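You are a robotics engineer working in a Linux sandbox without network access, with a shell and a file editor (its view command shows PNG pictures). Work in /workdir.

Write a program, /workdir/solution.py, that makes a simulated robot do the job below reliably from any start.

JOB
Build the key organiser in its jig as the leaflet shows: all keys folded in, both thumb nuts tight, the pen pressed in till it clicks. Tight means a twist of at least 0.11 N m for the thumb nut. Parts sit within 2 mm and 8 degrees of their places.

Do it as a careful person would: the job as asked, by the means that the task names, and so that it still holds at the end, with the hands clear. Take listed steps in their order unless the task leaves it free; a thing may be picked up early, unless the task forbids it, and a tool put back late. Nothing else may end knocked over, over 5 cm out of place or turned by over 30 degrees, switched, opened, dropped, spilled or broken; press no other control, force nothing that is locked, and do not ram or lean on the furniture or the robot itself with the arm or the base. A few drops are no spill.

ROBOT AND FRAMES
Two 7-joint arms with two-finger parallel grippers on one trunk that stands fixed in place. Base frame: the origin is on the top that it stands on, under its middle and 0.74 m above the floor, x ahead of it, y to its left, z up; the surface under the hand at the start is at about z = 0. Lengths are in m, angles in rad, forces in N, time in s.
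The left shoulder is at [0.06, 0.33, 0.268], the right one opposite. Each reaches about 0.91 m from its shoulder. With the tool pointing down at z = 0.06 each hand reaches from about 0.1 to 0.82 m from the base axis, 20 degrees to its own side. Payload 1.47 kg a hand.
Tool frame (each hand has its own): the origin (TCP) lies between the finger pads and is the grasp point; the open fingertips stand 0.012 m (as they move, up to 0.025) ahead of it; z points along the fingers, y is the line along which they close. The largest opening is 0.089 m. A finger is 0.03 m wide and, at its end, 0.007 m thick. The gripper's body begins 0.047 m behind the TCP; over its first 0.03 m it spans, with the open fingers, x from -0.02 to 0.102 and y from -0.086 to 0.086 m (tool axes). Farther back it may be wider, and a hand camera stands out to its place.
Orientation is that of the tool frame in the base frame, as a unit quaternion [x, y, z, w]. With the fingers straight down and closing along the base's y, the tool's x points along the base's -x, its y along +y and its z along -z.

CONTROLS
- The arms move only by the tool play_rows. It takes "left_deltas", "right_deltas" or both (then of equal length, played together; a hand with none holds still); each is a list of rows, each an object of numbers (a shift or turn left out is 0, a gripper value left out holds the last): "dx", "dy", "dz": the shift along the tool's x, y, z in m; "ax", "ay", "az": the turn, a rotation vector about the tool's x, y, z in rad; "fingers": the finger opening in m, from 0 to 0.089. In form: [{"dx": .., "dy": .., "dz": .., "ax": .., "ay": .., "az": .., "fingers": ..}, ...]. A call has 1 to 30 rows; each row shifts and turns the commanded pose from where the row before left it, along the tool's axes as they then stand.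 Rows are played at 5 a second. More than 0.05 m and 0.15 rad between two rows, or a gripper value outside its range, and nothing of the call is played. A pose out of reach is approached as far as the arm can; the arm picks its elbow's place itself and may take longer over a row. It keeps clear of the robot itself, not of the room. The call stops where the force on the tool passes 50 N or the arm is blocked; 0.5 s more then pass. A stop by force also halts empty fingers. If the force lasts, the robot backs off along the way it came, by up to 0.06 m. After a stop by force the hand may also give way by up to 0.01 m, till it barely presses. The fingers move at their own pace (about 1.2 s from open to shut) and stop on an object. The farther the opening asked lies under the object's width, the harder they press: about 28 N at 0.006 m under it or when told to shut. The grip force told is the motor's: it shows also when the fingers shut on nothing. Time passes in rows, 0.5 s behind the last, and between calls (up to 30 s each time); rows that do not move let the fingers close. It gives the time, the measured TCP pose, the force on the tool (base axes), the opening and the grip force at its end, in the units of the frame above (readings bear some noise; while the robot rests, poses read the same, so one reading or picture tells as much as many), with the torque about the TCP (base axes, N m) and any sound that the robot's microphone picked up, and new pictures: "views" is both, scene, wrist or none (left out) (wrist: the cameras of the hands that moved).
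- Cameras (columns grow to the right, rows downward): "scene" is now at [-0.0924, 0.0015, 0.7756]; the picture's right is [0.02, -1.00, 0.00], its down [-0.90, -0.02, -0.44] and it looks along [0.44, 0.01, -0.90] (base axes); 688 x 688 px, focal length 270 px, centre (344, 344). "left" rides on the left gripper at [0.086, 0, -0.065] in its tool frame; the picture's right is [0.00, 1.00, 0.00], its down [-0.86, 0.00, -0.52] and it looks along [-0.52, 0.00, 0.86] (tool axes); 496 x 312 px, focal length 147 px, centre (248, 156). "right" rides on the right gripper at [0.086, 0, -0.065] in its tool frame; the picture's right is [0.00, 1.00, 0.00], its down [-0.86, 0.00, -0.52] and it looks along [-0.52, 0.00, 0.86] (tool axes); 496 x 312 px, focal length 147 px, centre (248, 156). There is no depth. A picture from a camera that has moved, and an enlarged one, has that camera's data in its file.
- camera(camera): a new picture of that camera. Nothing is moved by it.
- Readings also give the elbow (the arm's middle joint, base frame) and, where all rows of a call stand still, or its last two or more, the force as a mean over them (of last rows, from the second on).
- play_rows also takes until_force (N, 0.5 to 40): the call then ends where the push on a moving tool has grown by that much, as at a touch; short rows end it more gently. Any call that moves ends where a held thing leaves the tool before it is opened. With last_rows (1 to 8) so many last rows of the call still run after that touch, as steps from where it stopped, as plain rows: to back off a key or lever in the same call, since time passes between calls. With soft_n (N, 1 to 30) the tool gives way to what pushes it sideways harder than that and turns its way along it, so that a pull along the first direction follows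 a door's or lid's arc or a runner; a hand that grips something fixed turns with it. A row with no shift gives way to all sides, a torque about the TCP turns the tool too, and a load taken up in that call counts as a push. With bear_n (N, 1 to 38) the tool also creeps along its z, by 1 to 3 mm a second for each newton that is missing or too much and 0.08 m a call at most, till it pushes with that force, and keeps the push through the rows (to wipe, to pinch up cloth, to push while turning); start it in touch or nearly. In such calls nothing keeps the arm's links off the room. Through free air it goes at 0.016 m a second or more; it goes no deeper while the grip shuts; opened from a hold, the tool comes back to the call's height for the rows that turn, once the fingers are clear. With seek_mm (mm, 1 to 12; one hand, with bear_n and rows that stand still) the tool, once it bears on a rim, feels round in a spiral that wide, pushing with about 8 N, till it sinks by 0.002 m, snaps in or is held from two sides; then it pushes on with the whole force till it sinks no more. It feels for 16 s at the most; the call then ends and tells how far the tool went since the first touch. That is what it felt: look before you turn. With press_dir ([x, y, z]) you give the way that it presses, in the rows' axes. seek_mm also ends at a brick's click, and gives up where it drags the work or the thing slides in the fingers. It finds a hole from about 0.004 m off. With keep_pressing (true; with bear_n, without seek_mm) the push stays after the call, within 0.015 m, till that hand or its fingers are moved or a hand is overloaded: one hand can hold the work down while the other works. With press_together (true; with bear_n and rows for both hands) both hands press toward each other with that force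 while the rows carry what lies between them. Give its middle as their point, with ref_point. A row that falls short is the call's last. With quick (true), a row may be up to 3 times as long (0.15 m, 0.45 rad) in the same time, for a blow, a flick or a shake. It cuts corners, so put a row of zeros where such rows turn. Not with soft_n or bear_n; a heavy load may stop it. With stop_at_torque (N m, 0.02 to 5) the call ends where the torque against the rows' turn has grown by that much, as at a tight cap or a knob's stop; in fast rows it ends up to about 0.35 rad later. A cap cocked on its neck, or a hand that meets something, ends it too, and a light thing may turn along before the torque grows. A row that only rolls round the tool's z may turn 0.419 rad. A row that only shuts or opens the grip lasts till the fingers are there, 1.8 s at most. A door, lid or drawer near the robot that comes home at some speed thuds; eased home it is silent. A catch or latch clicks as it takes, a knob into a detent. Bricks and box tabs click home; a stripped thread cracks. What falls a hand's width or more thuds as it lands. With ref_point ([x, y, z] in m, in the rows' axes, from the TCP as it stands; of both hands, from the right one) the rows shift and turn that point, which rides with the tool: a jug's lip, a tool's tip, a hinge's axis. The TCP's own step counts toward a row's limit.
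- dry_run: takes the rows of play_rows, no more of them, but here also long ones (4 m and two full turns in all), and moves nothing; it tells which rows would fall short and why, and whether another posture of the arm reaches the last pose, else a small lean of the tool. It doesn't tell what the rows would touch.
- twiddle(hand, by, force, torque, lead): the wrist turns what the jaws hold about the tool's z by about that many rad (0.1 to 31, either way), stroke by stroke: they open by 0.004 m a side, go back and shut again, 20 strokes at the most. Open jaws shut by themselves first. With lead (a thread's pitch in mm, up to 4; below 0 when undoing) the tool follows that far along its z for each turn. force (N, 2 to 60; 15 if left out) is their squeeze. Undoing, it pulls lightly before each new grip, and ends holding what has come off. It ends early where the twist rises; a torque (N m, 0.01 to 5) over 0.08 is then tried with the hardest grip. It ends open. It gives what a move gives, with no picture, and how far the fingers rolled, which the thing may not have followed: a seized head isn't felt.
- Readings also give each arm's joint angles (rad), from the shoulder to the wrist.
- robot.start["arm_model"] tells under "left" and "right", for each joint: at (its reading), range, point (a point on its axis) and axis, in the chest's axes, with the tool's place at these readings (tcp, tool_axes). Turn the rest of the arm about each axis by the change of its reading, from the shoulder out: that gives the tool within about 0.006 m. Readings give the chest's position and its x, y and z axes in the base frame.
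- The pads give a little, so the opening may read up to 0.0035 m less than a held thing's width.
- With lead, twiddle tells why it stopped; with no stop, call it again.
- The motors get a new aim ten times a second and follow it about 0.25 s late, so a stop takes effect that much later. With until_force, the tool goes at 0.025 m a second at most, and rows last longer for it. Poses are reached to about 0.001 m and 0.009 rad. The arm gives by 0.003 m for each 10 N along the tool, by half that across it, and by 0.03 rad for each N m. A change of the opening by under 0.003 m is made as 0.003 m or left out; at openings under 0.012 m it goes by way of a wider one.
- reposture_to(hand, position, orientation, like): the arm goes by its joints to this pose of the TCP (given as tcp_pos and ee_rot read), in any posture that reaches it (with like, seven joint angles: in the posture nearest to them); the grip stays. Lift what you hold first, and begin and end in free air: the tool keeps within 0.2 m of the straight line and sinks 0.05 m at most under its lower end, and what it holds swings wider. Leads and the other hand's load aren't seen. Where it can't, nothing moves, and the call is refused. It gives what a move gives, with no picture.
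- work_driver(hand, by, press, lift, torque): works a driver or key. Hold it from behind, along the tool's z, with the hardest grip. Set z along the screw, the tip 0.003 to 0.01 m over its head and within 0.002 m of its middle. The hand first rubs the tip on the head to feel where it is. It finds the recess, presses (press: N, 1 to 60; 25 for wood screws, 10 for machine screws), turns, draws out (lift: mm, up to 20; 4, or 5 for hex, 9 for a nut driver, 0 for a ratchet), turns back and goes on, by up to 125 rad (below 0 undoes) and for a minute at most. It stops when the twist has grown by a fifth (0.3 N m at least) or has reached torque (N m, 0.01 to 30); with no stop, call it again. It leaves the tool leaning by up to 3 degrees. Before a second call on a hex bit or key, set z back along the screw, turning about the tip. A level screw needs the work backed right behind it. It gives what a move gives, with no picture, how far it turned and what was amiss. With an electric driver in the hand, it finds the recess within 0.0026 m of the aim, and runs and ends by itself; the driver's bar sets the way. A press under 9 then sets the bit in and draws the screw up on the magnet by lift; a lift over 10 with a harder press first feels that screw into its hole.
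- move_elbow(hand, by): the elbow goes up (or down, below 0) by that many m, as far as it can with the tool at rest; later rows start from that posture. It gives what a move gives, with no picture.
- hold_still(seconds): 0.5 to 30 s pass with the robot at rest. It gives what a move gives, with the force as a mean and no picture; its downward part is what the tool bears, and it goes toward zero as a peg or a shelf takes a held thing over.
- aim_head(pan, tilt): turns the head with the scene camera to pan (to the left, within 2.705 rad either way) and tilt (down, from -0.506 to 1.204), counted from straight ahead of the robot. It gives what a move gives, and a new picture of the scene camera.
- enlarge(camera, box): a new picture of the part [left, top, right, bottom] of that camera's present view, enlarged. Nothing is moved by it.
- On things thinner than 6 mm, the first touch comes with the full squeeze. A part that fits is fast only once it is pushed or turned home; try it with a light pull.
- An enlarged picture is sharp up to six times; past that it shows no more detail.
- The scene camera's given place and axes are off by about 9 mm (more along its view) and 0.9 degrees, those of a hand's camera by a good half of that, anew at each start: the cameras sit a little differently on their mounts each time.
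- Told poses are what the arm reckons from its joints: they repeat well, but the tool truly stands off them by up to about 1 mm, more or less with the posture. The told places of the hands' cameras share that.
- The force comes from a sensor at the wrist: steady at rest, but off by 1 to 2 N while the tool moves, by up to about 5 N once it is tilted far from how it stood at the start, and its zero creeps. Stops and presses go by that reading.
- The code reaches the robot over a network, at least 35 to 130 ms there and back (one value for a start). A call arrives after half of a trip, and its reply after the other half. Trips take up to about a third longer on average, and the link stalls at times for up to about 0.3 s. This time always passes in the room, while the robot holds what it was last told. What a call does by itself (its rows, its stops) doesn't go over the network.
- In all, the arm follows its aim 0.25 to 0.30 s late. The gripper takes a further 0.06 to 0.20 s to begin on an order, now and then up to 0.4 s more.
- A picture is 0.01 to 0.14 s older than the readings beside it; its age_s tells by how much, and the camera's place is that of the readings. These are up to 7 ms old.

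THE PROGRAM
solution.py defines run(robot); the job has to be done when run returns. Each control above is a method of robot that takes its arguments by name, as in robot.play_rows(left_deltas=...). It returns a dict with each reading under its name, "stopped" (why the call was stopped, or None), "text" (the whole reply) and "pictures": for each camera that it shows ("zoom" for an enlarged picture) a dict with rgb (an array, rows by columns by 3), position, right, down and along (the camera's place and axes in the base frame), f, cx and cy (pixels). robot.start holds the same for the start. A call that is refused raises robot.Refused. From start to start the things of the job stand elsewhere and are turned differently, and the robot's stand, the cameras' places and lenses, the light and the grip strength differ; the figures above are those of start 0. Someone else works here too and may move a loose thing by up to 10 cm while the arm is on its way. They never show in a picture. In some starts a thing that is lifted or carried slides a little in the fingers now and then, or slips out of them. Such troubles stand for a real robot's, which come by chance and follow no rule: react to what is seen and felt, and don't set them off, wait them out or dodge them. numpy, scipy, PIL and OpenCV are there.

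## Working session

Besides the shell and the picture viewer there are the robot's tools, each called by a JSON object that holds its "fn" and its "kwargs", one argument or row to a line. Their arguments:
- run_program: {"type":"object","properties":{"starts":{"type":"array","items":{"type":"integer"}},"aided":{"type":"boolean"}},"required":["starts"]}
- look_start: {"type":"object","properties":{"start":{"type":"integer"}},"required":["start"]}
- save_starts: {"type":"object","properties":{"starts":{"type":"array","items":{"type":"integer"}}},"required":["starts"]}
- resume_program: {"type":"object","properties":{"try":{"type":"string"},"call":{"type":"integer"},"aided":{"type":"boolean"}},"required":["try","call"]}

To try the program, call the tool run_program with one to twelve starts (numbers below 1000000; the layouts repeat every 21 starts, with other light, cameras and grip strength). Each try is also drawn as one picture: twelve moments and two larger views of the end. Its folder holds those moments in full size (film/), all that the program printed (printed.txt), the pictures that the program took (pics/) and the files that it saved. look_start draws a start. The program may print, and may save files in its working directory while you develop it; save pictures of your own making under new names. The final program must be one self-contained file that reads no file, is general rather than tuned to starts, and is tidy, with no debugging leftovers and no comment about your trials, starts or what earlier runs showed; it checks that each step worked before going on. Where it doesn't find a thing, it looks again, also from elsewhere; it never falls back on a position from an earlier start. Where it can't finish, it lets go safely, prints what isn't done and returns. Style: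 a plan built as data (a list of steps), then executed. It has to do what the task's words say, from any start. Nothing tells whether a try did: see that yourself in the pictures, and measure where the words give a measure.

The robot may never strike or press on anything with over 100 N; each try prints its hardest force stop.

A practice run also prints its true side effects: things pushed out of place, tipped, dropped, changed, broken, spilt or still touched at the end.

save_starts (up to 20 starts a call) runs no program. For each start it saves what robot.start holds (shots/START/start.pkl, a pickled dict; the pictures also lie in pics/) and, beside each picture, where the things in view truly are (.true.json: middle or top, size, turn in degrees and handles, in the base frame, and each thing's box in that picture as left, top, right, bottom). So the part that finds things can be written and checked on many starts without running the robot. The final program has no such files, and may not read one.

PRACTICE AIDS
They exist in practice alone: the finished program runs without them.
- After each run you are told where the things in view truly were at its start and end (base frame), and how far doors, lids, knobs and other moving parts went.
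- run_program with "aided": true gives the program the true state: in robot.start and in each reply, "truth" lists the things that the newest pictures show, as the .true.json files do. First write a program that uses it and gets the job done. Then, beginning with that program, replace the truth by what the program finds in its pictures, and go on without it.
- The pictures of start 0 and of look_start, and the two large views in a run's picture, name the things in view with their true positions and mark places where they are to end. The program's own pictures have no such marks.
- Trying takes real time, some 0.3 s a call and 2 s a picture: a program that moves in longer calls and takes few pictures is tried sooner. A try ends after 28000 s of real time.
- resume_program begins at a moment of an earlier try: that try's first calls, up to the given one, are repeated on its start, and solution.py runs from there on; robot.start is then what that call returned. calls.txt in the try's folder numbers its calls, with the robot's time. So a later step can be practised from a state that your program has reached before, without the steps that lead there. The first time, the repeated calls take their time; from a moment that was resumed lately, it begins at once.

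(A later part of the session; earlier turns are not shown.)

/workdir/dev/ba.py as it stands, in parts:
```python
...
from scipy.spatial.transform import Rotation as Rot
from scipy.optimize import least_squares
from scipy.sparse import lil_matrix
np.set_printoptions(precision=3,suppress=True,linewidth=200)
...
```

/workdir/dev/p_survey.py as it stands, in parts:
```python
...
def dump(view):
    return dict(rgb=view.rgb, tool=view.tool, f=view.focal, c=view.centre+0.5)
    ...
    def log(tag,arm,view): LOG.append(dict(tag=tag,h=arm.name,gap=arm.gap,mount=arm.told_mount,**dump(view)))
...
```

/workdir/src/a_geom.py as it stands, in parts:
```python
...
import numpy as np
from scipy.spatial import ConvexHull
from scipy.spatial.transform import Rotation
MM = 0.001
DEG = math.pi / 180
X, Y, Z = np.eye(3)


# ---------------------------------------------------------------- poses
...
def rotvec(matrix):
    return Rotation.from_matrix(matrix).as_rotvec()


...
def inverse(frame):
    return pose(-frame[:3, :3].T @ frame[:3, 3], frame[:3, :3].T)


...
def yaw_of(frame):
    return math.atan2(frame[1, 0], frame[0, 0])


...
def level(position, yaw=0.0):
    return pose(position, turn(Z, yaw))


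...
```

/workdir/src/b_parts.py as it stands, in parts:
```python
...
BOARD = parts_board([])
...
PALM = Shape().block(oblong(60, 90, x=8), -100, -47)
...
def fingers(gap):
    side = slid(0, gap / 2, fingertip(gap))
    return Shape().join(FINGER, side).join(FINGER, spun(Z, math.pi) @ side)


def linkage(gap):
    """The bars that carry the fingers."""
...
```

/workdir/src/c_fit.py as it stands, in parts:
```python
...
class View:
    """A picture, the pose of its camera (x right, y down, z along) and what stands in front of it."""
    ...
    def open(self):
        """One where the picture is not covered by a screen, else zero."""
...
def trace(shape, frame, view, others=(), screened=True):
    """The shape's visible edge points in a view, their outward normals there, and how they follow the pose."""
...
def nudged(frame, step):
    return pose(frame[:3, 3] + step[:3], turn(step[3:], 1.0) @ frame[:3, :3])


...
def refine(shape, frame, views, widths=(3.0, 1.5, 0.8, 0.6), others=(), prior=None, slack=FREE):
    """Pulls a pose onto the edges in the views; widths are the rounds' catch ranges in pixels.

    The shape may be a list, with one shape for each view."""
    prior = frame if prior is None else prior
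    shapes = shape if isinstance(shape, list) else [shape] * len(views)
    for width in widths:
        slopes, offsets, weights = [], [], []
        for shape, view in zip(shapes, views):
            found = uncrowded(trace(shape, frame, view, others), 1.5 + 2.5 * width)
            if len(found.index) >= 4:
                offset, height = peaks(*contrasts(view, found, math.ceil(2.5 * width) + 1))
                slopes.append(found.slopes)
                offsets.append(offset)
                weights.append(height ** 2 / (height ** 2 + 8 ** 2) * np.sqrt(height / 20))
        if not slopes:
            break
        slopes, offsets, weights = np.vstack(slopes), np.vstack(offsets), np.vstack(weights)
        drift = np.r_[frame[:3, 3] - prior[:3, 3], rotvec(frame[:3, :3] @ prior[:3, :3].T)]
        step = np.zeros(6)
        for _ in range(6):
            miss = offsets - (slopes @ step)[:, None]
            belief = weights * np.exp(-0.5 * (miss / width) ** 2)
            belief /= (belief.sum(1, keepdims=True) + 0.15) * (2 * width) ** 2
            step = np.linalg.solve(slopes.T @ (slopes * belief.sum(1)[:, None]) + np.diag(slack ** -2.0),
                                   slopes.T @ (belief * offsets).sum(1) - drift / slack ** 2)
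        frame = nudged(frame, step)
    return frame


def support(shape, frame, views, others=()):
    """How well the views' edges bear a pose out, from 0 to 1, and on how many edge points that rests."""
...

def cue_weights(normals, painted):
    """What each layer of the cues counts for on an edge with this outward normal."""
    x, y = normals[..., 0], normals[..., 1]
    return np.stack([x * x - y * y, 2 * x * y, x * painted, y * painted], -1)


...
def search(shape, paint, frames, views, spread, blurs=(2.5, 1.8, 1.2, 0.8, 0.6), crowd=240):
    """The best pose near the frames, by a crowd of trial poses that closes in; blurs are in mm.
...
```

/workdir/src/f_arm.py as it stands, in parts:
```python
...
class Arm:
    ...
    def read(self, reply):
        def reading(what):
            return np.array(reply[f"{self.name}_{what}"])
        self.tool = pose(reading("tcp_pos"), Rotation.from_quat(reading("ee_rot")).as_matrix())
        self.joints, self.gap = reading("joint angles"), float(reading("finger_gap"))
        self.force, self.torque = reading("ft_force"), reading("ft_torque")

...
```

```bash
cd /workdir; cat src/e_chain.py src/f_arm.py src/g_motion.py
```

```text
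# ---------------------------------------------------------------- arm kinematics

class Chain:
    """One arm's joints, with balls that stand for its links. Postures come in batches, seven angles each."""

    HAND = slice(7, None)

    def __init__(self, model, chest):
        self.rest = np.array(model["at"])
        self.low, self.high = np.array(model["range"]).T
        self.points = apply(chest, model["point"])
        self.axes = unit(np.array(model["axis"]) @ chest[:3, :3].T)
        self.skews = np.cross(np.eye(3), self.axes[:, None])
        self.tcp = chest @ pose(model["tcp"], Rotation.from_matrix(np.transpose(model["tool_axes"])).as_matrix())
        self.shoulder = self.points[1]
        elbow, wrist, flange = self.points[[3, 5, 6]]
        balls = [(0, self.shoulder * (1, 1, 0.15), 0.065), (0, self.shoulder * (1, 1, 0.55), 0.06),
                 (0, self.shoulder, 0.06), (1, (self.shoulder + self.points[2]) / 2, 0.06), (2, elbow, 0.08),
                 (3, (elbow + wrist) / 2, 0.06), (4, wrist, 0.055),
                 (5, flange - 0.09 * self.tcp[:3, 2], 0.05), (5, flange - 0.02 * self.tcp[:3, 2], 0.045)]
        balls += [(6, apply(self.tcp, place), radius) for place, radius in (
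            ((0, 0, -0.1), 0.045), ((0.08, 0, -0.07), 0.035), ((0, 0.045, -0.045), 0.03),
            ((0, -0.045, -0.045), 0.03), ((0, 0, 0), 0.028))]
        self.owners, self.centres, self.radii = (np.array(column) for column in zip(*balls))

    def links(self, joints):
        """How each link is displaced from where it stood at the start."""
        angles = (joints - self.rest)[..., None, None]
        moves = np.tile(np.eye(4), angles.shape[:-2] + (1, 1))
        moves[..., :3, :3] += np.sin(angles) * self.skews + (1 - np.cos(angles)) * (self.skews @ self.skews)
        moves[..., :3, 3] = self.points - (moves[..., :3, :3] @ self.points[..., None])[..., 0]
        for k in range(1, 7):
            moves[..., k, :, :] = moves[..., k - 1, :, :] @ moves[..., k, :, :]
        return moves

    def tool(self, joints):
        return self.links(joints)[..., 6, :, :] @ self.tcp

    def balls(self, joints):
        moves = self.links(joints)[..., self.owners, :, :]
        return (moves[..., :3, :3] @ self.centres[..., None])[..., 0] + moves[..., :3, 3]

    def seeds(self, goals, twist):
        """Elbow-up postures near the goals, with the third joint at twist."""
        joints = np.tile((0, -0.3, twist, 2.1, 0, 1.3, 0.0), (len(goals), 1))
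        have, want = self.tool(joints[0])[:3, 3] - self.shoulder, goals[:, :3, 3] - self.shoulder
        joints[:, 0] = (np.arctan2(want[:, 1], want[:, 0]) - math.atan2(have[1], have[0])) * self.axes[0, 2]
        rest = self.tool(joints)[:, :3, :3].transpose(0, 2, 1) @ goals[:, :3, :3]
        roll = np.arctan2(rest[:, 1, 0] - rest[:, 0, 1], rest[:, 0, 0] + rest[:, 1, 1])
        joints[:, 6] = roll * np.sign(self.axes[6] @ self.tcp[:3, 2])
        return joints

    def solve(self, goals, joints, rounds=14):
        """Postures that reach the goals from these seeds with the third joint held, and which of them do."""
        joints = np.array(joints, float)
        for _ in range(rounds):
            moves = self.links(joints)
            tool = moves[:, 6] @ self.tcp
            axes = (moves[..., :3, :3] @ self.axes[..., None])[..., 0]
            points = (moves[..., :3, :3] @ self.points[..., None])[..., 0] + moves[..., :3, 3]
            slopes = np.concatenate([np.cross(axes, tool[:, None, :3, 3] - points), 0.2 * axes], 2)
            slopes[:, 2] = 0
            miss = np.c_[goals[:, :3, 3] - tool[:, :3, 3],
                         0.1 * np.cross(tool[:, :3, :3], goals[:, :3, :3], axis=1).sum(2)]
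            normal = slopes @ slopes.transpose(0, 2, 1) + 1e-5 * np.eye(7)
            step = np.linalg.solve(normal, slopes @ miss[..., None])[..., 0]
            joints += step / np.maximum(np.abs(step).max(1, keepdims=True) / 0.4, 1)
        joints[:, 6] = (joints[:, 6] + math.pi) % (2 * math.pi) - math.pi
        return joints, (np.linalg.norm(miss, axis=1) < 1 * MM) & (self.margins(joints).min(1) > 0.03)

    def margins(self, joints):
        return np.minimum(joints - self.low, self.high - joints)

    def own_room(self, balls):
        """The least room between the wrist or hand and the arm's own foot and upper arm."""
        gaps = np.linalg.norm(balls[..., :4, None, :] - balls[..., None, 6:, :], axis=-1)
        return (gaps - self.radii[:4, None] - self.radii[6:]).min((-1, -2))

    def room(self, balls, others):
        """The least room between this arm's moving links and some of the other arm's balls."""
        gaps = np.linalg.norm(balls[..., 3:, None, :] - others, axis=-1)
        return (gaps - self.radii[3:, None] - self.radii[:len(others)]).min((-1, -2))


# ---------------------------------------------------------------- the robot's arms and their cameras

class Trouble(Exception):
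    """Something did not go as planned; the step may be tried again."""


def quaternion(frame):
    return Rotation.from_matrix(frame[:3, :3]).as_quat().tolist()


def camera_of(picture):
    axes = np.c_[picture["right"], picture["down"], picture["along"]]
    return pose(picture["position"], Rotation.from_matrix(axes).as_matrix())


class Arm:
    """One arm: its newest readings, the pose that it was last told, and its camera."""

    def __init__(self, robot, name, arms):
        self.robot, self.name, self.arms = robot, name, arms
        start = robot.start
        chest = pose(start["chest position"], np.transpose(start["chest axes"]))
        self.chain = Chain(start["arm_model"][name], chest)
        self.read(start)
        self.aim = self.tool
        picture = start["pictures"][name]
        self.mount = self.told_mount = inverse(self.tool) @ camera_of(picture)
        self.lens = picture["f"], (picture["cx"], picture["cy"])
        self.size = np.array(picture["rgb"].shape[1::-1])
        self.held = None

    @property
    def other(self):
        return next(arm for arm in self.arms if arm is not self)

    def read(self, reply):
        def reading(what):
            return np.array(reply[f"{self.name}_{what}"])
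        self.tool = pose(reading("tcp_pos"), Rotation.from_quat(reading("ee_rot")).as_matrix())
        self.joints, self.gap = reading("joint angles"), float(reading("finger_gap"))
        self.force, self.torque = reading("ft_force"), reading("ft_torque")

    def call(self, control, **arguments):
        try:
            reply = getattr(self.robot, control)(**arguments)
        except self.robot.Refused as refusal:
            raise Trouble(f"{control} was refused: {refusal}") from None
        for arm in self.arms:
            arm.read(reply)
        if reply["stopped"] or control == "twiddle":
            self.aim = self.tool
        return reply

    def rows(self, goals, stride=0.03, swing=0.12):
        """Rows that lead the commanded pose along straight lines through the goals."""
        rows, at = [], self.aim
        for goal in goals:
            shift, spin = goal[:3, 3] - at[:3, 3], rotvec(at[:3, :3].T @ goal[:3, :3])
            count = max(1, math.ceil(np.linalg.norm(shift) / stride), math.ceil(np.linalg.norm(spin) / swing))
            for k in range(count):
                local = (at[:3, :3] @ turn(spin, k / count)).T @ shift
                rows.append(dict(zip(("dx", "dy", "dz", "ax", "ay", "az"), (np.r_[local, spin] / count).tolist())))
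            at = goal
        return rows

    def play(self, rows, **options):
        return self.call("play_rows", **{f"{self.name}_deltas": rows}, **options)

    def move(self, *goals, gap=None, stride=0.03, **options):
        """Moves along straight lines; tells why the move was stopped, if it was."""
        rows = self.rows(goals, stride)
        if gap is not None:
            rows[0]["fingers"] = float(gap)
        self.aim = goals[-1]
        for first in range(0, len(rows), 30):
            stopped = self.play(rows[first:first + 30], **options)["stopped"]
            if stopped:
                return stopped
        return None

    def can_move(self, *goals):
        rows = self.rows(goals, stride=0.2, swing=0.6)
        return "short" not in self.robot.dry_run(**{f"{self.name}_deltas": rows})["text"]

    def grip(self, gap):
        self.play([{"fingers": float(gap)}])

    def swing_to(self, goal, joints):
        """Moves by the joints."""
        self.aim = self.tool
        stopped = self.call("reposture_to", hand=self.name, position=goal[:3, 3].tolist(),
                            orientation=quaternion(goal), like=joints.tolist())["stopped"]
        if stopped:
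            raise Trouble(f"the {self.name} arm was stopped on its way: {stopped}")
        self.aim = goal

    def screens(self, tool, gap):
        return [(shape, tool) for shape in (fingers(gap), linkage(gap), PALM)]

    def sight(self, tool, gap=None):
        """What the camera would take in from this pose of the tool, as a view without a picture."""
        return View(np.empty((*self.size[::-1], 0)), tool @ self.mount, *self.lens,
                    self.screens(tool, self.gap if gap is None else gap))

    def snap(self, points, zoom=None):
        """An enlarged picture of the points: a single one, or as many joined as that zoom needs."""
        pixels = self.sight(self.tool).project(points)[0].clip(0, self.size)
        low, high = pixels.min(0) - 3, pixels.max(0) + 3
        units = self.size // math.gcd(*self.size.tolist())
        wanted = ((high - low) / self.size).max() if zoom is None else 1 / zoom
        tile = units * math.ceil(np.clip(wanted, 1 / 6, 1) * self.size[0] / units[0])
        counts = np.clip(np.ceil((high - low) / tile - 0.15), 1, self.size // tile).astype(int)
        corner = np.clip(np.round((low + high - counts * tile) / 2), 0, self.size - counts * tile).astype(int)
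        tiles = [[self.robot.enlarge(camera=self.name, box=np.r_[first, first + tile].tolist())["pictures"]["zoom"]
                  for first in corner + tile * [(column, row) for column in range(counts[0])]]
                 for row in range(counts[1])]
        first = tiles[0][0]
        tool = pose(self.tool[:3, 3], camera_of(first)[:3, :3] @ self.told_mount[:3, :3].T)
        view = View(np.vstack([np.hstack([picture["rgb"] for picture in row]) for row in tiles]), tool @ self.mount,
                    first["f"], (first["cx"], first["cy"]), self.screens(tool, self.gap))
        view.tool = tool
        return view


# ---------------------------------------------------------------- choosing postures and ways

TRAVEL_FLOOR = 65 * MM
TWISTS = (0.0, 0.6, -0.6, 1.1, -1.1)
HAND_POINTS = np.vstack([oblong(44, 2 * half, x=0) @ np.eye(2, 3) + (0, 0, z)
                         for half, z in ((30, 25), (55, 15), (87, -40))] + [BULK.points / MM]) * MM


def down_at(position, yaw):
    """The tool pointing down; at a yaw of zero its camera is on the robot's side."""
    return level(position, yaw) @ FINGERS_DOWN


def shortfall(room, wanted):
    return np.maximum(wanted - room, 0) / wanted


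class Mover:
    """Plans and makes the arms' long moves, clear of the leaflet, the room's sides and each other."""

    def __init__(self, arms):
        self.arms = arms
        self.standing = []
        self.sides = [-0.45, 0.45]

    def rooms(self, arm, joints):
        """For each posture, the room above the travel floor, to what stands tall, to itself and to the sides."""
        tools, balls, radii = arm.chain.tool(joints), arm.chain.balls(joints), arm.chain.radii
        points = HAND_POINTS
        if arm.held:
            points = np.vstack([points, apply(arm.held.grip, arm.held.shape.points[::3])])
        points = points @ tools[..., :3, :3].swapaxes(-1, -2) + tools[..., None, :3, 3]
        tall = np.ones(joints.shape[:-1])
        for thing in self.standing:
            back = inverse(thing.frame)
            tall = np.minimum(tall, thing.shape.distance(apply(back, points)).min(-1))
            tall = np.minimum(tall, (thing.shape.distance(apply(back, balls)) - radii)[..., 3:9].min(-1))
        foot = arm.other.chain.balls(arm.other.joints)[:3]
        wide = np.minimum(balls[..., 1] - self.sides[0], self.sides[1] - balls[..., 1]) - radii
        return np.stack([points[..., 2].min(-1) - TRAVEL_FLOOR, tall - 20 * MM,
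                         np.minimum(arm.chain.own_room(balls), arm.chain.room(balls, foot)),
                         wide[..., 3:].min(-1)], -1)

    def postures(self, arm, goals):
        """For chains of goals (n by steps by 4 by 4), the best postures along each, and their costs."""
        count, steps = goals.shape[:2]
        chain = arm.chain
        goals = np.tile(goals, (len(TWISTS), 1, 1, 1))
        joints = np.vstack([chain.seeds(goals[:count, 0], twist) for twist in TWISTS])
        cost, found = 0.4 * np.abs(joints[:, 2]), []
        for step in range(steps):
            joints, reached = chain.solve(goals[:, step], joints, 8 if step else 14)
            _, tall, own, wide = self.rooms(arm, joints).T
            strain = (shortfall(chain.margins(joints), np.array([0.3, 0.3, 0.3, 0.15, 0.3, 0.3, 0.7])) ** 2).sum(1)
            strain += shortfall(joints[:, 5], 0.3) + 2 * shortfall(own, 40 * MM) ** 2 + 30 * np.maximum(-wide, 0)
            cost += strain / steps + np.where(reached & (own > 0) & (tall > -16 * MM) & (wide > -50 * MM), 0, np.inf)
            if found:
                cost[np.abs(joints - found[-1]).max(1) > 1.2] = np.inf
            found.append(joints)
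        cost = (cost + 0.03 * np.abs(found[0] - arm.joints).max(1)).reshape(-1, count)
        best = cost.argmin(0) * count + np.arange(count)
        return np.stack(found, 1)[best], cost.min(0)

    def way(self, arm, end):
        """Postures to pass on the way to end, the last being end itself, and samples of the whole way."""
        chain, begin = arm.chain, arm.joints
        floor = np.minimum(self.rooms(arm, np.array([begin, end])).min(0), 0) - 4 * MM
        middles = np.array([begin + share * (end - begin) for share in (0.5, 0.15, 0.85)])
        detours = sorted(itertools.product((0, -0.07, -0.14, 0.07), (0, 0.05, 0.11, 0.2)), key=np.linalg.norm)
        ways = [[end]]
        for ahead, up in detours[1:]:
            vias, reached = chain.solve(np.array([shifted(tool, (ahead, 0, up)) for tool in chain.tool(middles)]), middles)
            ways += [[via, end] for via in vias[reached]] + [[vias[1], vias[2], end]] * int(reached[1:].all())
        for stops in ways:
            samples = np.vstack([np.linspace(a, b, 16) for a, b in zip([begin] + stops, stops)])
            if (self.rooms(arm, samples) >= floor).all():
                return stops, samples
        raise Trouble(f"no clear way for the {arm.name} arm")

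    def make_way(self, arm, passing):
        """Parks the other arm where it leaves room for these postures of this one."""
        other, swept = arm.other, arm.chain.balls(passing)
        if arm.chain.room(swept, other.chain.balls(other.joints)).min() > 45 * MM:
            return
        shoulder = other.chain.shoulder
        bearings = np.sign(shoulder[1]) * np.array([-15, 0, 20, 45, 70]) * DEG
        spots = np.array([[down_at((shoulder[0] + reach * math.cos(bearing), shoulder[1] + reach * math.sin(bearing), z),
                                   bearing + yaw)]
                          for bearing in bearings for reach, z in ((0.3, 0.3), (0.27, 0.42))
                          for yaw in (math.pi, 2, -2)])
        joints, costs = self.postures(other, spots)
        rooms = np.array([arm.chain.room(swept, balls).min() for balls in other.chain.balls(joints[:, 0])])
        costs += 4 * shortfall(rooms, 0.1) + np.where(rooms > 10 * MM, 0, np.inf)
        here = arm.chain.balls(arm.joints)
        for best in np.argsort(costs)[:min(6, np.isfinite(costs).sum())]:
            stops, samples = self.way(other, joints[best, 0])
            if other.chain.room(other.chain.balls(samples), here).min() > 0:
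                return self.follow(other, stops, spots[best, 0])
        raise Trouble(f"the {other.name} arm cannot make way")

    def follow(self, arm, stops, goal):
        for joints in stops[:-1]:
            arm.swing_to(arm.chain.tool(joints), joints)
        arm.swing_to(goal, stops[-1])

    def rise(self, arm):
        """Backs the hand out along its fingers till it is above the travel floor."""
        lack = -self.rooms(arm, arm.joints)[0]
        if lack > 0:
            arm.move(arm.aim @ slid(z=-(lack + 5 * MM) / max(-arm.aim[2, 2], 0.6)))

    def travel(self, arm, goal, postures):
        """Takes the tool to goal in the first of the postures; the others are those that it will need there."""
        self.rise(arm)
        stops, samples = self.way(arm, postures[0])
        self.make_way(arm, np.vstack([samples, postures]))
        self.follow(arm, stops, goal)

    def go_to_best(self, options, costs=0.0, arms=None):
        """Travels to the first goal of the cheapest chain of goals that an arm can follow: the arm and its index."""
        options, choices = np.array(options), []
        for arm in arms or self.arms:
            joints, strains = self.postures(arm, options)
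            choices += [(cost, index, arm, joints[index]) for index, cost in enumerate(strains + costs) if cost < np.inf]
        trouble = Trouble("the place is out of reach")
        for _, index, arm, joints in sorted(choices, key=lambda choice: choice[0])[:5]:
            try:
                self.travel(arm, options[index, 0], joints)
                if len(joints) == 1 or arm.can_move(*options[index, 1:]):
                    return arm, index
            except Trouble as newest:
                trouble = newest
        raise trouble
```

```bash
cd /workdir; for f in dev/build.py dev/all.py dev/data.py dev/det.py dev/p_survey.py /tmp/a.py show_truth.py; do echo "#### $f"; cat $f; done
```

```text
#### dev/build.py
import sys,glob
# python3 dev/build.py [probe.py] : concatenates src (without the main when a probe is given) into solution.py
files=sorted(glob.glob('/workdir/src/*.py'))
text=''.join(open(f).read() for f in files)
for extra in sys.argv[1:]: text+='\n\n'+open(extra).read()
open('/workdir/solution.py','w').write(text)
compile(text,'solution.py','exec'); print(len(text.splitlines()),'lines')
#### dev/all.py
import glob,pickle,json,time,sys
for _f in sorted(glob.glob('/workdir/src/*.py')): exec(compile(open(_f).read(),_f,'exec'))
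from PIL import Image
np.set_printoptions(precision=3,suppress=True,linewidth=200)
def draw(view,items,k=1,others=()):
    im=cv2.resize(view.rgb,None,fx=k,fy=k,interpolation=cv2.INTER_CUBIC if k>=1 else cv2.INTER_AREA)
    for sh,fr in items:
        t=trace(sh,fr,view,others)
        for p,r in zip(t.pixels,t.rim): cv2.circle(im,tuple(((p+0.5)*k*16-8).astype(int)),10,(0,255,0) if r else (255,255,0),-1,cv2.LINE_AA,4)
    return im
def sheet(ims,cols,out='/workdir/pics/m.png'):
    H=max(i.shape[0] for i in ims);W=max(i.shape[1] for i in ims); m=np.zeros((H*math.ceil(len(ims)/cols),W*cols,3),'u1')
    for n,i in enumerate(ims):
        if i.ndim==2: i=np.dstack([(i*255).clip(0,255).astype('u1')]*3)
        m[n//cols*H:,n%cols*W:][:i.shape[0],:i.shape[1]]=i
    Image.fromarray(m).save(out)
def start_of(s): return pickle.load(open(f'/workdir/shots/{s}/start.pkl','rb'))
#### dev/data.py
exec(open('/workdir/dev/all.py').read())
import os
DIRS={int(d.split('start')[1]):d for d in sorted(glob.glob('/workdir/runs/00[89]_start*'))}
def load(s,verbose=False):
    d=pickle.load(open(DIRS[s]+'/log.pkl','rb')); L=d['log']; mounts={}; c=f'/tmp/mount{s}.pkl'
    if os.path.exists(c) and not verbose: mounts=pickle.load(open(c,'rb'))
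    else:
      for h in ('left','right'):
        F=[l for l in L if l['h']==h and l['tag'] in('open','shut')]; t=time.time()
        v=[View(l['rgb'],l['mount'],l['f'],l['c']) for l in F]; sh=[fingers(l['gap']) for l in F]; sl=np.array([8*MM]*3+[1*DEG]*3)
        D=search(sh,black,[np.eye(4)],v,np.array([7*MM]*3+[0.3*DEG]*3))
        D=refine(sh,D,v,(4,3,2,1.2,0.8,0.6,0.6),prior=np.eye(4),slack=sl)
        mounts[h]=inverse(D)@F[0]['mount']
        T=list({(t['name'],tuple(t['centre'])):t for t in d['truth']}.values())
        for it in range(3):
            E=[]
            for l in [l for l in L if l['h']==h and l['tag']=='board']:
                vv=View(l['rgb'],l['tool']@mounts[h],l['f'],l['c']); t=min([t for t in T if 'board' in t['name']],key=lambda t:np.linalg.norm(np.array(t['centre'][:2])-l['tool'][:2,3]))
                f0=level(t['centre'][:2]+[0.0006],t['yaw']*DEG); f=refine(BOARD,f0,[vv],(9,6,4,2,1,.6),slack=FLAT); E.append(l['tool'][:3,:3].T@(f[:3,3]-f0[:3,3]))
            if E:
                e=np.mean(E,0); P=slid(z=0.012); mounts[h]=P@pose(rotation=turn([e[1]/0.25,-e[0]/0.25,0],1))@inverse(P)@mounts[h]
                vv=View(F[0]['rgb'],mounts[h],F[0]['f'],F[0]['c']); mounts[h]=inverse(refine(sh[0],np.eye(4),[vv],(2,1,.6),slack=np.array([.005]*3+[.02*DEG]*2+[.5*DEG])))@mounts[h]
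        if verbose: print(np.round(np.array(E)[:,:2]*1000,1).tolist() if E else '',end=' ')
        if verbose: print(s,h,(mounts[h][:3,3]-F[0]['mount'][:3,3])*1000,rotvec(D[:3,:3])/DEG,np.round(support(sh,D,v),2),round(time.time()-t,2))
      pickle.dump(mounts,open(c,'wb'))
    def view(l):
        v=View(l['rgb'],l['tool']@mounts[l['h']],l['f'],l['c'],[(x,l['tool']) for x in(fingers(l['gap']),linkage(l['gap']),PALM)]); v.tool=l['tool']; return v
    truth=list({(t['name'],tuple(t['centre'])):t for t in d['truth']}.values())
    return [view(l) for l in L if l['tag']=='over'],[view(l) for l in L if l['tag']=='board'],truth
#### dev/det.py
exec(open('/workdir/dev/data.py').read())
NAMES={'leaflet':'leaflet','parts board':'board','jig':'jig','post scale':'post scale','brass key':'brass','liner':'liner','steel key':'steel','spacer ring':'ring','pen scale':'pen scale','thumb nut':'nut','pen':'mini pen'}
def mid(sh): return (sh.points.max(0)+sh.points.min(0))/2
def err(kind,fr,T):
    c=apply(fr,mid(kind.shape)); ts=[t for t in T if NAMES[kind.name] in t['name']]
    if not ts: return 999,None
    t=min(ts,key=lambda t:np.linalg.norm(c-t['centre'])); return np.linalg.norm((c-t['centre'])[:2 if kind.pitch>2.5 else 3])*1000,t
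#### dev/p_survey.py
import pickle, time
def dump(view):
    return dict(rgb=view.rgb, tool=view.tool, f=view.focal, c=view.centre+0.5)
def run(robot):
    arms=[]; arms+=[Arm(robot,n,arms) for n in('left','right')]
    mover=Mover(arms); LOG=[]; truth=list(robot.start['truth'])
    def log(tag,arm,view): LOG.append(dict(tag=tag,h=arm.name,gap=arm.gap,mount=arm.told_mount,**dump(view)))
    enl=robot.enlarge
    try:
        for arm in arms: mover.sides[arm.name=='left']=arm.chain.shoulder[1]*1.36
        for arm in sorted(arms,key=lambda a:-abs(a.tool[1,3])):
            t=time.time()
            mover.go_to_best([[down_at((0.33,arm.chain.shoulder[1]*0.6,0.33),0)]],arms=[arm])
        for arm in arms:
            log('over',arm,arm.snap(np.array([(x,y,0) for x in(0,3) for y in (-3,3)]),2))
            log('open',arm,arm.snap(apply(arm.tool,fingers(arm.gap).edges[:,:3])))
            arm.grip(0.018)
            log('shut',arm,arm.snap(apply(arm.tool,fingers(arm.gap).edges[:,:3])))
            arm.grip(0.089)
            truth+=robot.camera(camera=arm.name)['truth']
        seen={(t['name'],round(t['centre'][1],1)):t for t in truth}
        boards=[t for t in seen.values() if 'board' in t['name']]
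        mover.sides=[min(t['centre'][1] for t in boards)-0.34,max(t['centre'][1] for t in boards)+0.34]
        for t in boards[:2]:
            c=np.array(t['centre']); used=None
            yaws=np.arange(12)*30*DEG
            for k in range(2):
                goals=[[down_at(c*(1,1,0)+turn(Z,y)@(-0.01,0,0.235),y)] for y in yaws]
                costs=np.array([0 if used is None else 9*(np.cos(y-used)>-0.1) for y in yaws])+np.array([9*(g[0][0,3]-0.1*np.cos(y)>0.5) for g,y in zip(goals,yaws)])
                arm,i=mover.go_to_best(goals,costs); used=yaws[i]
                log('board',arm,arm.snap(c+np.c_[circle(0.17),np.zeros(24)],3))
    finally:
        pickle.dump(dict(log=LOG,truth=truth),open('log.pkl','wb'))
#### /tmp/a.py
exec(open('/workdir/dev/det.py').read())
def inner(kind,fr,v):
    t=trace(kind.shape,fr,v); k=t.rim&(kind.shape.edges[t.index,13]==1)&(kind.shape.edges[t.index,15]<0)
    if k.sum()<3: return 0
    px=t.pixels[k]-t.normals[k]*(t.scale[k]*1.8*MM)[:,None]
    return kind.paint(sample(v.tone,px[None])[0]).mean()
for s in map(int,sys.argv[1:]):
    O,B,T=load(s); t0=time.time()
    for V in (B[:2],B[2:]):
        c=min([np.array(t['centre']) for t in T if 'board' in t['name']],key=lambda c:np.linalg.norm(c[:2]-V[0].tool[:2,3]))
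        left=c[1]>-0.05
        for kind in ((A_POST_SCALE,A_BRASS_KEY,A_LINER,A_RING) if left else (A_STEEL_KEY,A_PEN_SCALE,A_NUT,A_PEN)):
            t1=time.time()
            P=sorted([p for v in V for p in propose(kind,v,c,0.17,5)],key=lambda p:-p[0]); R=[]; done=[]; t2=time.time()
            for m,fr in P[:6]:
                if any(np.linalg.norm(apply(fr,kind.shape.points.mean(0))-d)<0.012 for d in done): continue
                fr=search(kind.shape,kind.paint,[fr],V,np.array([5*MM,5*MM,8*MM,18*DEG,18*DEG,8*DEG]))
                fr=refine(kind.shape,fr,V,(2,1.2,.8,.6))
                done.append(apply(fr,kind.shape.points.mean(0)))
                sp,n=support(kind.shape,fr,V); mk=np.mean([silhouette_marks(kind.shape,fr[None,:3,3],fr[None,:3,:3],v,kind.paint,1.) for v in V])
                e,t=err(kind,fr,T); R.append(f'{m:.2f}/{mk:.2f}/{sp:.2f}/{np.mean([inner(kind,fr,v) for v in V]):.2f}'+(f'[{e:.0f},{tilt_of(fr)/DEG:.0f}|{t["tilt"]}]' if e<12 else ''))
            print(s,kind.name[:7],f'{t2-t1:.1f}+{time.time()-t2:.1f}s',' '.join(R[:4]))
#### show_truth.py
import json,glob,sys
for s in map(int,sys.argv[1:]):
    print('---',s)
    seen=set()
    for f in sorted(glob.glob(f'shots/{s}/pics/*.true.json')):
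        for t in json.load(open(f))['things']:
            k=(t['name'],tuple(t['centre']))
            if k in seen: continue
            seen.add(k)
            print(f"{t['name']:28s}",t['centre'],t['size'],t['yaw'],t['tilt'],t['foot_top_z'],{a:b for a,b in t.items() if a not in('name','centre','size','yaw','tilt','foot_top_z','box')})
```

```bash
cd /workdir; python3 show_truth.py 0 1 2 3; ls shots; cat runs/008_start0/calls.txt | head -12
```

```text
--- 0
key jig                      [0.259, 0.101, 0.009] [0.16, 0.072, 0.018] -45.0 0 [0.0, 0.018] {}
post scale                   [0.359, 0.305, 0.03] [0.12, 0.026, 0.032] -81.0 18 [0.007, 0.052] {}
brass door key               [0.28, 0.358, 0.017] [0.054, 0.022, 0.002] -90.0 0 [0.016, 0.018] {}
brass door key               [0.235, 0.358, 0.017] [0.054, 0.022, 0.002] -90.0 0 [0.016, 0.018] {}
steel door key               [0.28, -0.182, 0.017] [0.054, 0.022, 0.002] -90.0 0 [0.016, 0.018] {}
steel door key               [0.235, -0.182, 0.017] [0.054, 0.022, 0.002] -90.0 0 [0.016, 0.018] {}
liner plate                  [0.33, 0.33, 0.017] [0.12, 0.026, 0.002] -90.0 0 [0.016, 0.018] {}
spacer ring                  [0.28, 0.282, 0.018] [0.018, 0.018, 0.003] -90.0 0 [0.016, 0.019] {}
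spacer ring                  [0.235, 0.282, 0.018] [0.018, 0.018, 0.003] -90.0 0 [0.016, 0.019] {}
pen scale                    [0.38, -0.21, 0.02] [0.12, 0.026, 0.008] -90.0 0 [0.016, 0.024] {}
thumb nut                    [0.197, -0.19, 0.008] [0.02, 0.02, 0.012] -164.0 21 [-0.002, 0.018] {}
thumb nut                    [0.199, -0.272, 0.01] [0.02, 0.02, 0.012] 180.0 52 [-0.002, 0.021] {}
mini pen                     [0.33, -0.209, 0.015] [0.062, 0.006, 0.013] -90.0 0 [0.008, 0.021] {}
key organiser leaflet        [0.535, 0.118, 0.133] [0.42, 0.193, 0.265] -92.0 0 [0.0, 0.265] {}
key organiser parts board    [0.31, 0.33, 0.009] [0.17, 0.21, 0.019] -90.0 0 [0.0, 0.019] {}
key organiser parts board    [0.31, -0.21, 0.008] [0.17, 0.21, 0.016] -90.0 0 [0.0, 0.016] {}
--- 1
key jig                      [0.39, -0.212, 0.009] [0.16, 0.072, 0.018] -97.0 0 [0.0, 0.018] {}
post scale                   [0.354, 0.142, 0.023] [0.12, 0.026, 0.032] 146.0 13 [-0.001, 0.047] {}
brass door key               [0.325, 0.081, 0.017] [0.054, 0.022, 0.002] -101.0 0 [0.016, 0.018] {}
brass door key               [0.28, 0.09, 0.017] [0.054, 0.022, 0.002] -101.0 0 [0.016, 0.018] {}
steel door key               [0.32, -0.423, 0.017] [0.054, 0.022, 0.002] -88.0 0 [0.016, 0.018] {}
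steel door key               [0.275, -0.424, 0.017] [0.054, 0.022, 0.002] -88.0 0 [0.016, 0.018] {}
liner plate                  [0.368, 0.044, 0.017] [0.12, 0.026, 0.002] -101.0 0 [0.016, 0.018] {}
spacer ring                  [0.31, 0.007, 0.018] [0.018, 0.018, 0.003] -101.0 0 [0.016, 0.019] {}
spacer ring                  [0.266, 0.015, 0.018] [0.018, 0.018, 0.003] -101.0 0 [0.016, 0.019] {}
pen scale                    [0.42, -0.448, 0.02] [0.12, 0.026, 0.008] -88.0 0 [0.016, 0.024] {}
thumb nut                    [0.254, -0.372, 0.014] [0.02, 0.02, 0.012] -93.0 0 [0.008, 0.02] {}
mini pen                     [0.254, -0.555, 0.003] [0.062, 0.006, 0.013] 0.0 90 [0.0, 0.006] {}
key organiser leaflet        [0.586, -0.209, 0.133] [0.42, 0.193, 0.265] -91.0 0 [0.0, 0.265] {}
key organiser parts board    [0.349, 0.048, 0.009] [0.17, 0.21, 0.019] -101.0 0 [0.0, 0.019] {}
--- 2
key jig                      [0.235, 0.142, 0.009] [0.16, 0.072, 0.018] -55.0 0 [0.0, 0.018] {}
post scale                   [0.257, 0.342, 0.028] [0.12, 0.026, 0.032] 91.0 33 [0.007, 0.049] {}
brass door key               [0.267, 0.379, 0.014] [0.054, 0.022, 0.002] -97.0 34 [0.004, 0.024] {}
brass door key               [0.233, 0.38, 0.017] [0.054, 0.022, 0.002] -89.0 0 [0.016, 0.018] {}
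steel door key               [0.282, -0.199, 0.017] [0.054, 0.022, 0.002] -90.0 0 [0.016, 0.018] {}
steel door key               [0.237, -0.199, 0.017] [0.054, 0.022, 0.002] -90.0 0 [0.016, 0.018] {}
liner plate                  [0.328, 0.353, 0.017] [0.12, 0.026, 0.002] -89.0 0 [0.016, 0.018] {}
spacer ring                  [0.235, 0.304, 0.018] [0.018, 0.018, 0.003] -89.0 0 [0.016, 0.019] {}
pen scale                    [0.382, -0.226, 0.02] [0.12, 0.026, 0.008] -90.0 0 [0.016, 0.024] {}
thumb nut                    [0.198, -0.219, 0.008] [0.02, 0.02, 0.012] 70.0 19 [-0.002, 0.018] {}
thumb nut                    [0.389, -0.133, 0.008] [0.02, 0.02, 0.012] -100.0 21 [-0.002, 0.018] {}
mini pen                     [0.295, -0.277, 0.011] [0.062, 0.006, 0.013] -111.0 90 [0.008, 0.014] {}
key organiser leaflet        [0.537, 0.062, 0.133] [0.42, 0.193, 0.265] -89.0 0 [0.0, 0.265] {}
key organiser parts board    [0.309, 0.353, 0.009] [0.17, 0.21, 0.019] -89.0 0 [0.0, 0.019] {}
key organiser parts board    [0.312, -0.226, 0.008] [0.17, 0.21, 0.016] -90.0 0 [0.0, 0.016] {}
--- 3
key jig                      [0.264, -0.204, 0.009] [0.16, 0.072, 0.018] -34.0 0 [0.0, 0.018] {}
post scale                   [0.306, 0.113, 0.028] [0.12, 0.026, 0.032] -88.0 26 [0.008, 0.048] {}
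brass door key               [0.282, 0.158, 0.019] [0.054, 0.022, 0.002] -91.0 27 [0.013, 0.026] {}
brass door key               [0.235, 0.158, 0.017] [0.054, 0.022, 0.002] -90.0 0 [0.016, 0.018] {}
steel door key               [0.28, -0.382, 0.017] [0.054, 0.022, 0.002] -90.0 0 [0.016, 0.018] {}
steel door key               [0.235, -0.382, 0.017] [0.054, 0.022, 0.002] -90.0 0 [0.016, 0.018] {}
liner plate                  [0.33, 0.13, 0.017] [0.12, 0.026, 0.002] -90.0 0 [0.016, 0.018] {}
pen scale                    [0.38, -0.41, 0.02] [0.12, 0.026, 0.008] -90.0 0 [0.016, 0.024] {}
thumb nut                    [0.244, -0.452, 0.014] [0.02, 0.02, 0.012] 100.0 0 [0.008, 0.02] {}
thumb nut                    [0.272, -0.513, 0.01] [0.02, 0.02, 0.012] -8.0 90 [-0.003, 0.022] {}
mini pen                     [0.33, -0.409, 0.015] [0.062, 0.006, 0.013] -90.0 0 [0.008, 0.021] {}
key organiser leaflet        [0.538, -0.084, 0.133] [0.42, 0.193, 0.265] -87.0 0 [0.0, 0.265] {}
key organiser parts board    [0.31, 0.13, 0.009] [0.17, 0.21, 0.019] -90.0 0 [0.0, 0.019] {}
0
1
10
11
12
13
14
15
16
17
18
19
2
3
4
5
6
7
8
9
1 1.7 s reposture_to
2 3.6 s reposture_to
3 3.7 s enlarge
4 3.8 s enlarge
5 3.9 s enlarge
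6 3.9 s enlarge
7 4.0 s enlarge
8 5.8 s play_rows
9 5.9 s enlarge
10 7.7 s play_rows
11 7.8 s camera
12 7.8 s enlarge
```

View /workdir/start0/pics/000_scene.png

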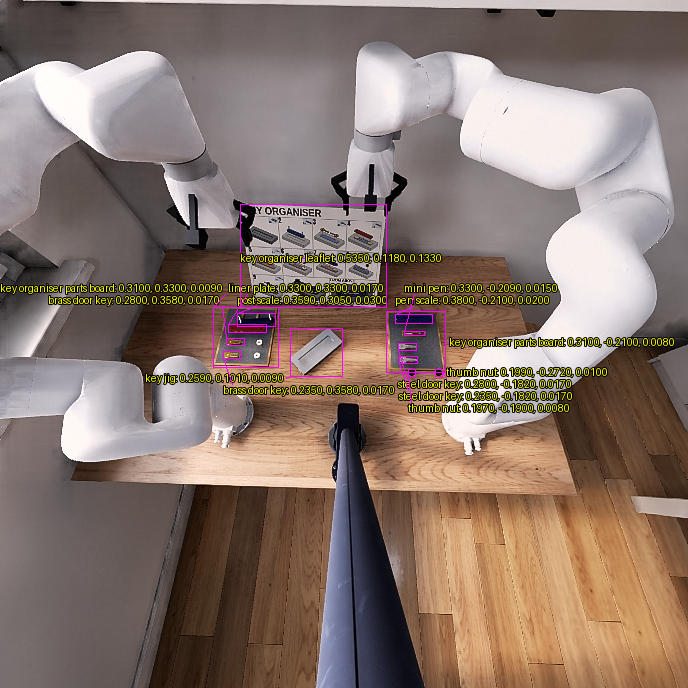

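```bash
cd /workdir; export OMP_NUM_THREADS=1; rm -f /tmp/mount*.pkl
python3 - <<'E'
import re
p='src/c_fit.py'; t=open(p).read()
t=t.replace('''def cue_weights(normals, painted):''','''def offset_of(frame, origin):
    """The step that leads from origin to frame."""
    return np.r_[frame[:3, 3] - origin[:3, 3], rotvec(frame[:3, :3] @ origin[:3, :3].T)]


def calibration(sightings):
    """The turn and shift of a camera on its tool under which its sightings agree.

    Each is a view, a shape, its pose as fitted there, and whether it rides on the tool or lies on the table.
    What lies on the table is one and the same thing."""
    weights = []
    for view, shape, frame, rides in sightings:
        slopes = trace(shape, frame, view, screened=not rides).slopes
        doubt = np.repeat((0.1 * MM, 0.4 * DEG) if rides else (0.25 * MM, 0.1 * DEG), 3)
        weights.append(np.linalg.inv(np.linalg.cholesky(9 * np.linalg.inv(slopes.T @ slopes) + np.diag(doubt ** 2))))
    lying = next((frame for _, _, frame, rides in sightings if not rides), np.eye(4))

    def misses(guess):
        change, place = nudged(np.eye(4), guess[:6]), level(lying[:3, 3] * (1, 1, 0) + guess[6:9], yaw_of(lying) + guess[9])
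        terms = [weight @ offset_of(view.tool @ change @ inverse(view.tool) @ frame, view.tool if rides else place)
                 for weight, (view, _, frame, rides) in zip(weights, sightings)]
        return np.concatenate(terms + [guess[3:6] / DEG, [(guess[8] - TABLE) / (0.7 * MM)], guess[6:]])

    return nudged(np.eye(4), least_squares(misses, np.zeros(10), x_scale=MM).x[:6])


def cue_weights(normals, painted):''')
t=t.replace('''        drift = np.r_[frame[:3, 3] - prior[:3, 3], rotvec(frame[:3, :3] @ prior[:3, :3].T)]
        step = np.zeros(6)''','''        drift, step = offset_of(frame, prior), np.zeros(6)''')
open(p,'w').write(t)
p='src/a_geom.py'; t=open(p).read()
t=t.replace("from scipy.spatial import ConvexHull","from scipy.optimize import least_squares\nfrom scipy.spatial import ConvexHull").replace("X, Y, Z = np.eye(3)\n","X, Y, Z = np.eye(3)\nTABLE = 0.5 * MM\n")
open(p,'w').write(t)
E
cat > dev/data.py <<'E'
exec(open('/workdir/dev/all.py').read())
import os
DIRS={int(d.split('start')[1]):d for d in sorted(glob.glob('/workdir/runs/00[89]_start*'))}
def load(s,verbose=False):
    d=pickle.load(open(DIRS[s]+'/log.pkl','rb')); L=d['log']; mounts={}; c=f'/tmp/mount{s}.pkl'
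    T=list({(t['name'],tuple(t['centre'])):t for t in d['truth']}.values())
    def view(l):
        v=View(l['rgb'],l['tool']@mounts[l['h']],l['f'],l['c'],[(x,l['tool']) for x in(fingers(l['gap']),linkage(l['gap']),PALM)] if l['tag'] in('over','board') else []); v.tool=l['tool']; v.gap=l['gap']; return v
    if os.path.exists(c) and not verbose: mounts=pickle.load(open(c,'rb'))
    else:
      for h in ('left','right'):
        t0=time.time(); F=[l for l in L if l['h']==h and l['tag']=='open']; mounts[h]=told=F[0]['mount']
        v=view(F[0]); sh=fingers(v.gap); 
        D=search(sh,black,[v.tool],[v],np.array([7*MM]*3+[0.3*DEG]*3))
        D=refine(sh,D,[v],(4,3,2,1.2,0.8,0.6),prior=v.tool,slack=np.array([8*MM]*3+[0.3*DEG]*3))
        mounts[h]=inverse(inverse(v.tool)@D)@mounts[h]; first=mounts[h]
        BL=[l for l in L if l['h']==h and l['tag']=='board'][:2]
        for it in range(2):
            v=view(F[0]); S=[(v,sh,refine(sh,v.tool,[v],(1.5,.8,.6)),True)]; E=[]
            for l in BL:
                vv=view(l); t=min([t for t in T if 'board' in t['name']],key=lambda t:np.linalg.norm(np.array(t['centre'][:2])-l['tool'][:2,3]))
                f0=level(t['centre'][:2]+[0.0006],t['yaw']*DEG)
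                f=search(BOARD,grey,[f0],[vv],np.array([4*MM]*3+[.5*DEG]*3),(3,1.8,1.2),120); f=refine(BOARD,f,[vv],(1.5,.8,.6)); S.append((vv,BOARD,f,False)); E.append(np.r_[offset_of(f,f0)/([MM]*3+[DEG]*3),support(BOARD,f,[vv])[0]])
            mounts[h]=calibration(S)@mounts[h]
            if verbose and it: print(s,h,np.round(E,1).tolist(),'fing',np.round(offset_of(S[0][2],v.tool)/([MM]*3+[DEG]*3),2),'d',np.round(offset_of(mounts[h],first)/([MM]*3+[DEG]*3),1),round(time.time()-t0,1))
      pickle.dump(mounts,open(c,'wb'))
    return [view(l) for l in L if l['tag']=='over'],[view(l) for l in L if l['tag']=='board'],T
if __name__=='__main__' and sys.argv[0].endswith('data.py'):
    for s in map(int,sys.argv[1:]): load(s,True)
E
python3 dev/data.py 0 2 6 8 9 11 > /tmp/o1 & python3 dev/data.py 12 13 14 16 17 19 > /tmp/o2; wait; cat /tmp/o1 /tmp/o2
```

```text
0 left [[1.0, 0.7, -0.8, -0.1, -0.3, -0.1, 0.9], [1.0, 0.7, -0.6, -0.3, -0.2, -0.1, 0.9]] fing [ 0.06 -0.06  0.06  0.22 -0.6   0.15] d [-0.5  0.  -0.7 -0.1  0.5  0. ] 1.0
0 right [[0.7, -0.5, -1.1, 0.0, -0.0, -0.0, 0.9]] fing [ 0.03  0.01  0.05 -0.03 -0.28 -0.02] d [ 0.6 -0.   0.8  0.  -0.5 -0. ] 0.5
2 left [[-0.4, 0.7, -1.0, -0.1, -0.1, 0.2, 0.9], [-0.4, 0.6, -0.8, 0.1, 0.0, 0.2, 0.9]] fing [ 0.04 -0.01  0.05 -0.07 -0.41  0.05] d [ 0.1  0.8  0.3  0.3 -0.2  0.3] 0.9
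2 right [[1.5, -1.5, -1.7, -0.1, -0.3, 0.4, 0.9]] fing [ 0.04 -0.01  0.08 -0.04 -0.42  0.03] d [ 0.7  0.5  1.   0.2 -0.6  0.1] 0.6
6 left [[-0.2, 0.1, -0.6, -0.0, 0.1, 0.0, 0.8]] fing [ 0.05  0.03  0.02 -0.09 -0.4  -0.08] d [-0.3 -0.4 -0.4 -0.1  0.3 -0.2] 0.6
12 left [[0.6, 0.3, -1.3, -0.7, -0.3, -0.1, 0.8], [0.6, 0.1, -0.8, 0.1, -0.2, -0.1, 0.9]] fing [ 0.02 -0.01  0.08 -0.04 -0.37  0.03] d [ 0.1  0.7  0.   0.2 -0.1  0.3] 1.1
12 right [[-0.7, 0.3, -1.1, 0.0, 0.2, -0.1, 0.9]] fing [ 0.09 -0.04  0.05  0.12 -0.78  0.12] d [ 0.2  0.3  0.4  0.1 -0.3  0.1] 0.6
13 left [[0.1, -0.1, -0.7, -0.3, -0.2, -0.1, 0.8], [0.1, -0.3, -0.5, 0.4, -0.1, -0.0, 0.8]] fing [ 0.01  0.01  0.05 -0.11 -0.13 -0.03] d [ 0.3  0.4  0.4  0.2 -0.3  0.1] 0.9
13 right [[-1.0, -0.6, -0.5, -0.0, 0.0, 0.4, 0.9]] fing [ 0.02  0.02  0.02 -0.05 -0.22 -0.07] d [ 0.1 -0.4  0.1 -0.1 -0.1 -0.2] 0.6
14 left [[0.0, 0.2, -1.6, 0.0, -0.1, -0.1, 0.9], [-0.0, 0.1, -1.1, -0.1, 0.1, -0.1, 0.9]] fing [-0.01 -0.01  0.1   0.   -0.05  0.05] d [ 0.1  0.5  0.   0.1 -0.1  0.2] 0.9
14 right [[0.9, -0.1, -0.9, 0.2, 0.0, -0.3, 0.9]] fing [ 0.03 -0.02  0.04  0.05 -0.23  0.08] d [ 0.7  0.8  0.8  0.2 -0.6  0.3] 0.6
16 left [[0.2, 0.2, -1.0, -0.0, -0.0, 0.3, 0.9], [0.1, 0.1, -0.9, 0.1, 0.0, 0.3, 0.9]] fing [ 0.01  0.07  0.09 -0.23 -0.27 -0.2 ] d [-0.3 -0.6 -0.4 -0.1  0.3 -0.2] 1.0
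16 right [[-0.3, -0.5, -1.1, -0.1, 0.1, 0.2, 0.9]] fing [ 0.03 -0.03  0.05  0.08 -0.32  0.09] d [ 0.5  0.3  0.7  0.1 -0.5  0.1] 0.6
17 left [] fing [ 0.02 -0.02 -0.    0.05 -0.12  0.05] d [-0.2  0.3 -0.3  0.1  0.2  0.1] 0.3
17 right [[-0.5, -1.0, -0.8, -0.1, 0.1, 0.2, 0.9], [-0.6, -1.1, -0.8, 0.0, 0.1, 0.2, 0.9]] fing [-0.01 -0.01  0.05 -0.02 -0.01  0.04] d [-0.1  0.5 -0.3  0.1  0.1  0.2] 1.0
19 left [[0.6, -0.2, -1.7, -0.1, 0.0, 0.2, 0.9], [0.4, -0.1, -1.1, -0.2, -0.1, 0.2, 0.8]] fing [ 0.04 -0.04  0.11  0.14 -0.53  0.09] d [-0.  -0.3 -0.3 -0.2  0.1 -0.1] 0.9
19 right [[0.5, -1.5, -1.4, -0.1, -0.1, -0.1, 0.9]] fing [ 0.03 -0.01  0.07  0.02 -0.29  0.03] d [ 0.8  0.2  1.   0.1 -0.7  0.1] 0.6Traceback (most recent call last):
  File "/workdir/dev/data.py", line 29, in <module>
    for s in map(int,sys.argv[1:]): load(s,True)
                                    ~~~~^^^^^^^^
  File "/workdir/dev/data.py", line 24, in load
    mounts[h]=calibration(S)@mounts[h]
              ~~~~~~~~~~~^^^
  File "/workdir/src/c_fit.py", line 202, in calibration
    weights.append(np.linalg.inv(np.linalg.cholesky(9 * np.linalg.inv(slopes.T @ slopes) + np.diag(doubt ** 2))))
                                 ~~~~~~~~~~~~~~~~~~^^^^^^^^^^^^^^^^^^^^^^^^^^^^^^^^^^^^^^^^^^^^^^^^^^^^^^^^^^^^
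    r = gufunc(a, signature=signature)
    raise LinAlgError("Matrix is not positive definite")
numpy.linalg.LinAlgError: Matrix is not positive definite
```

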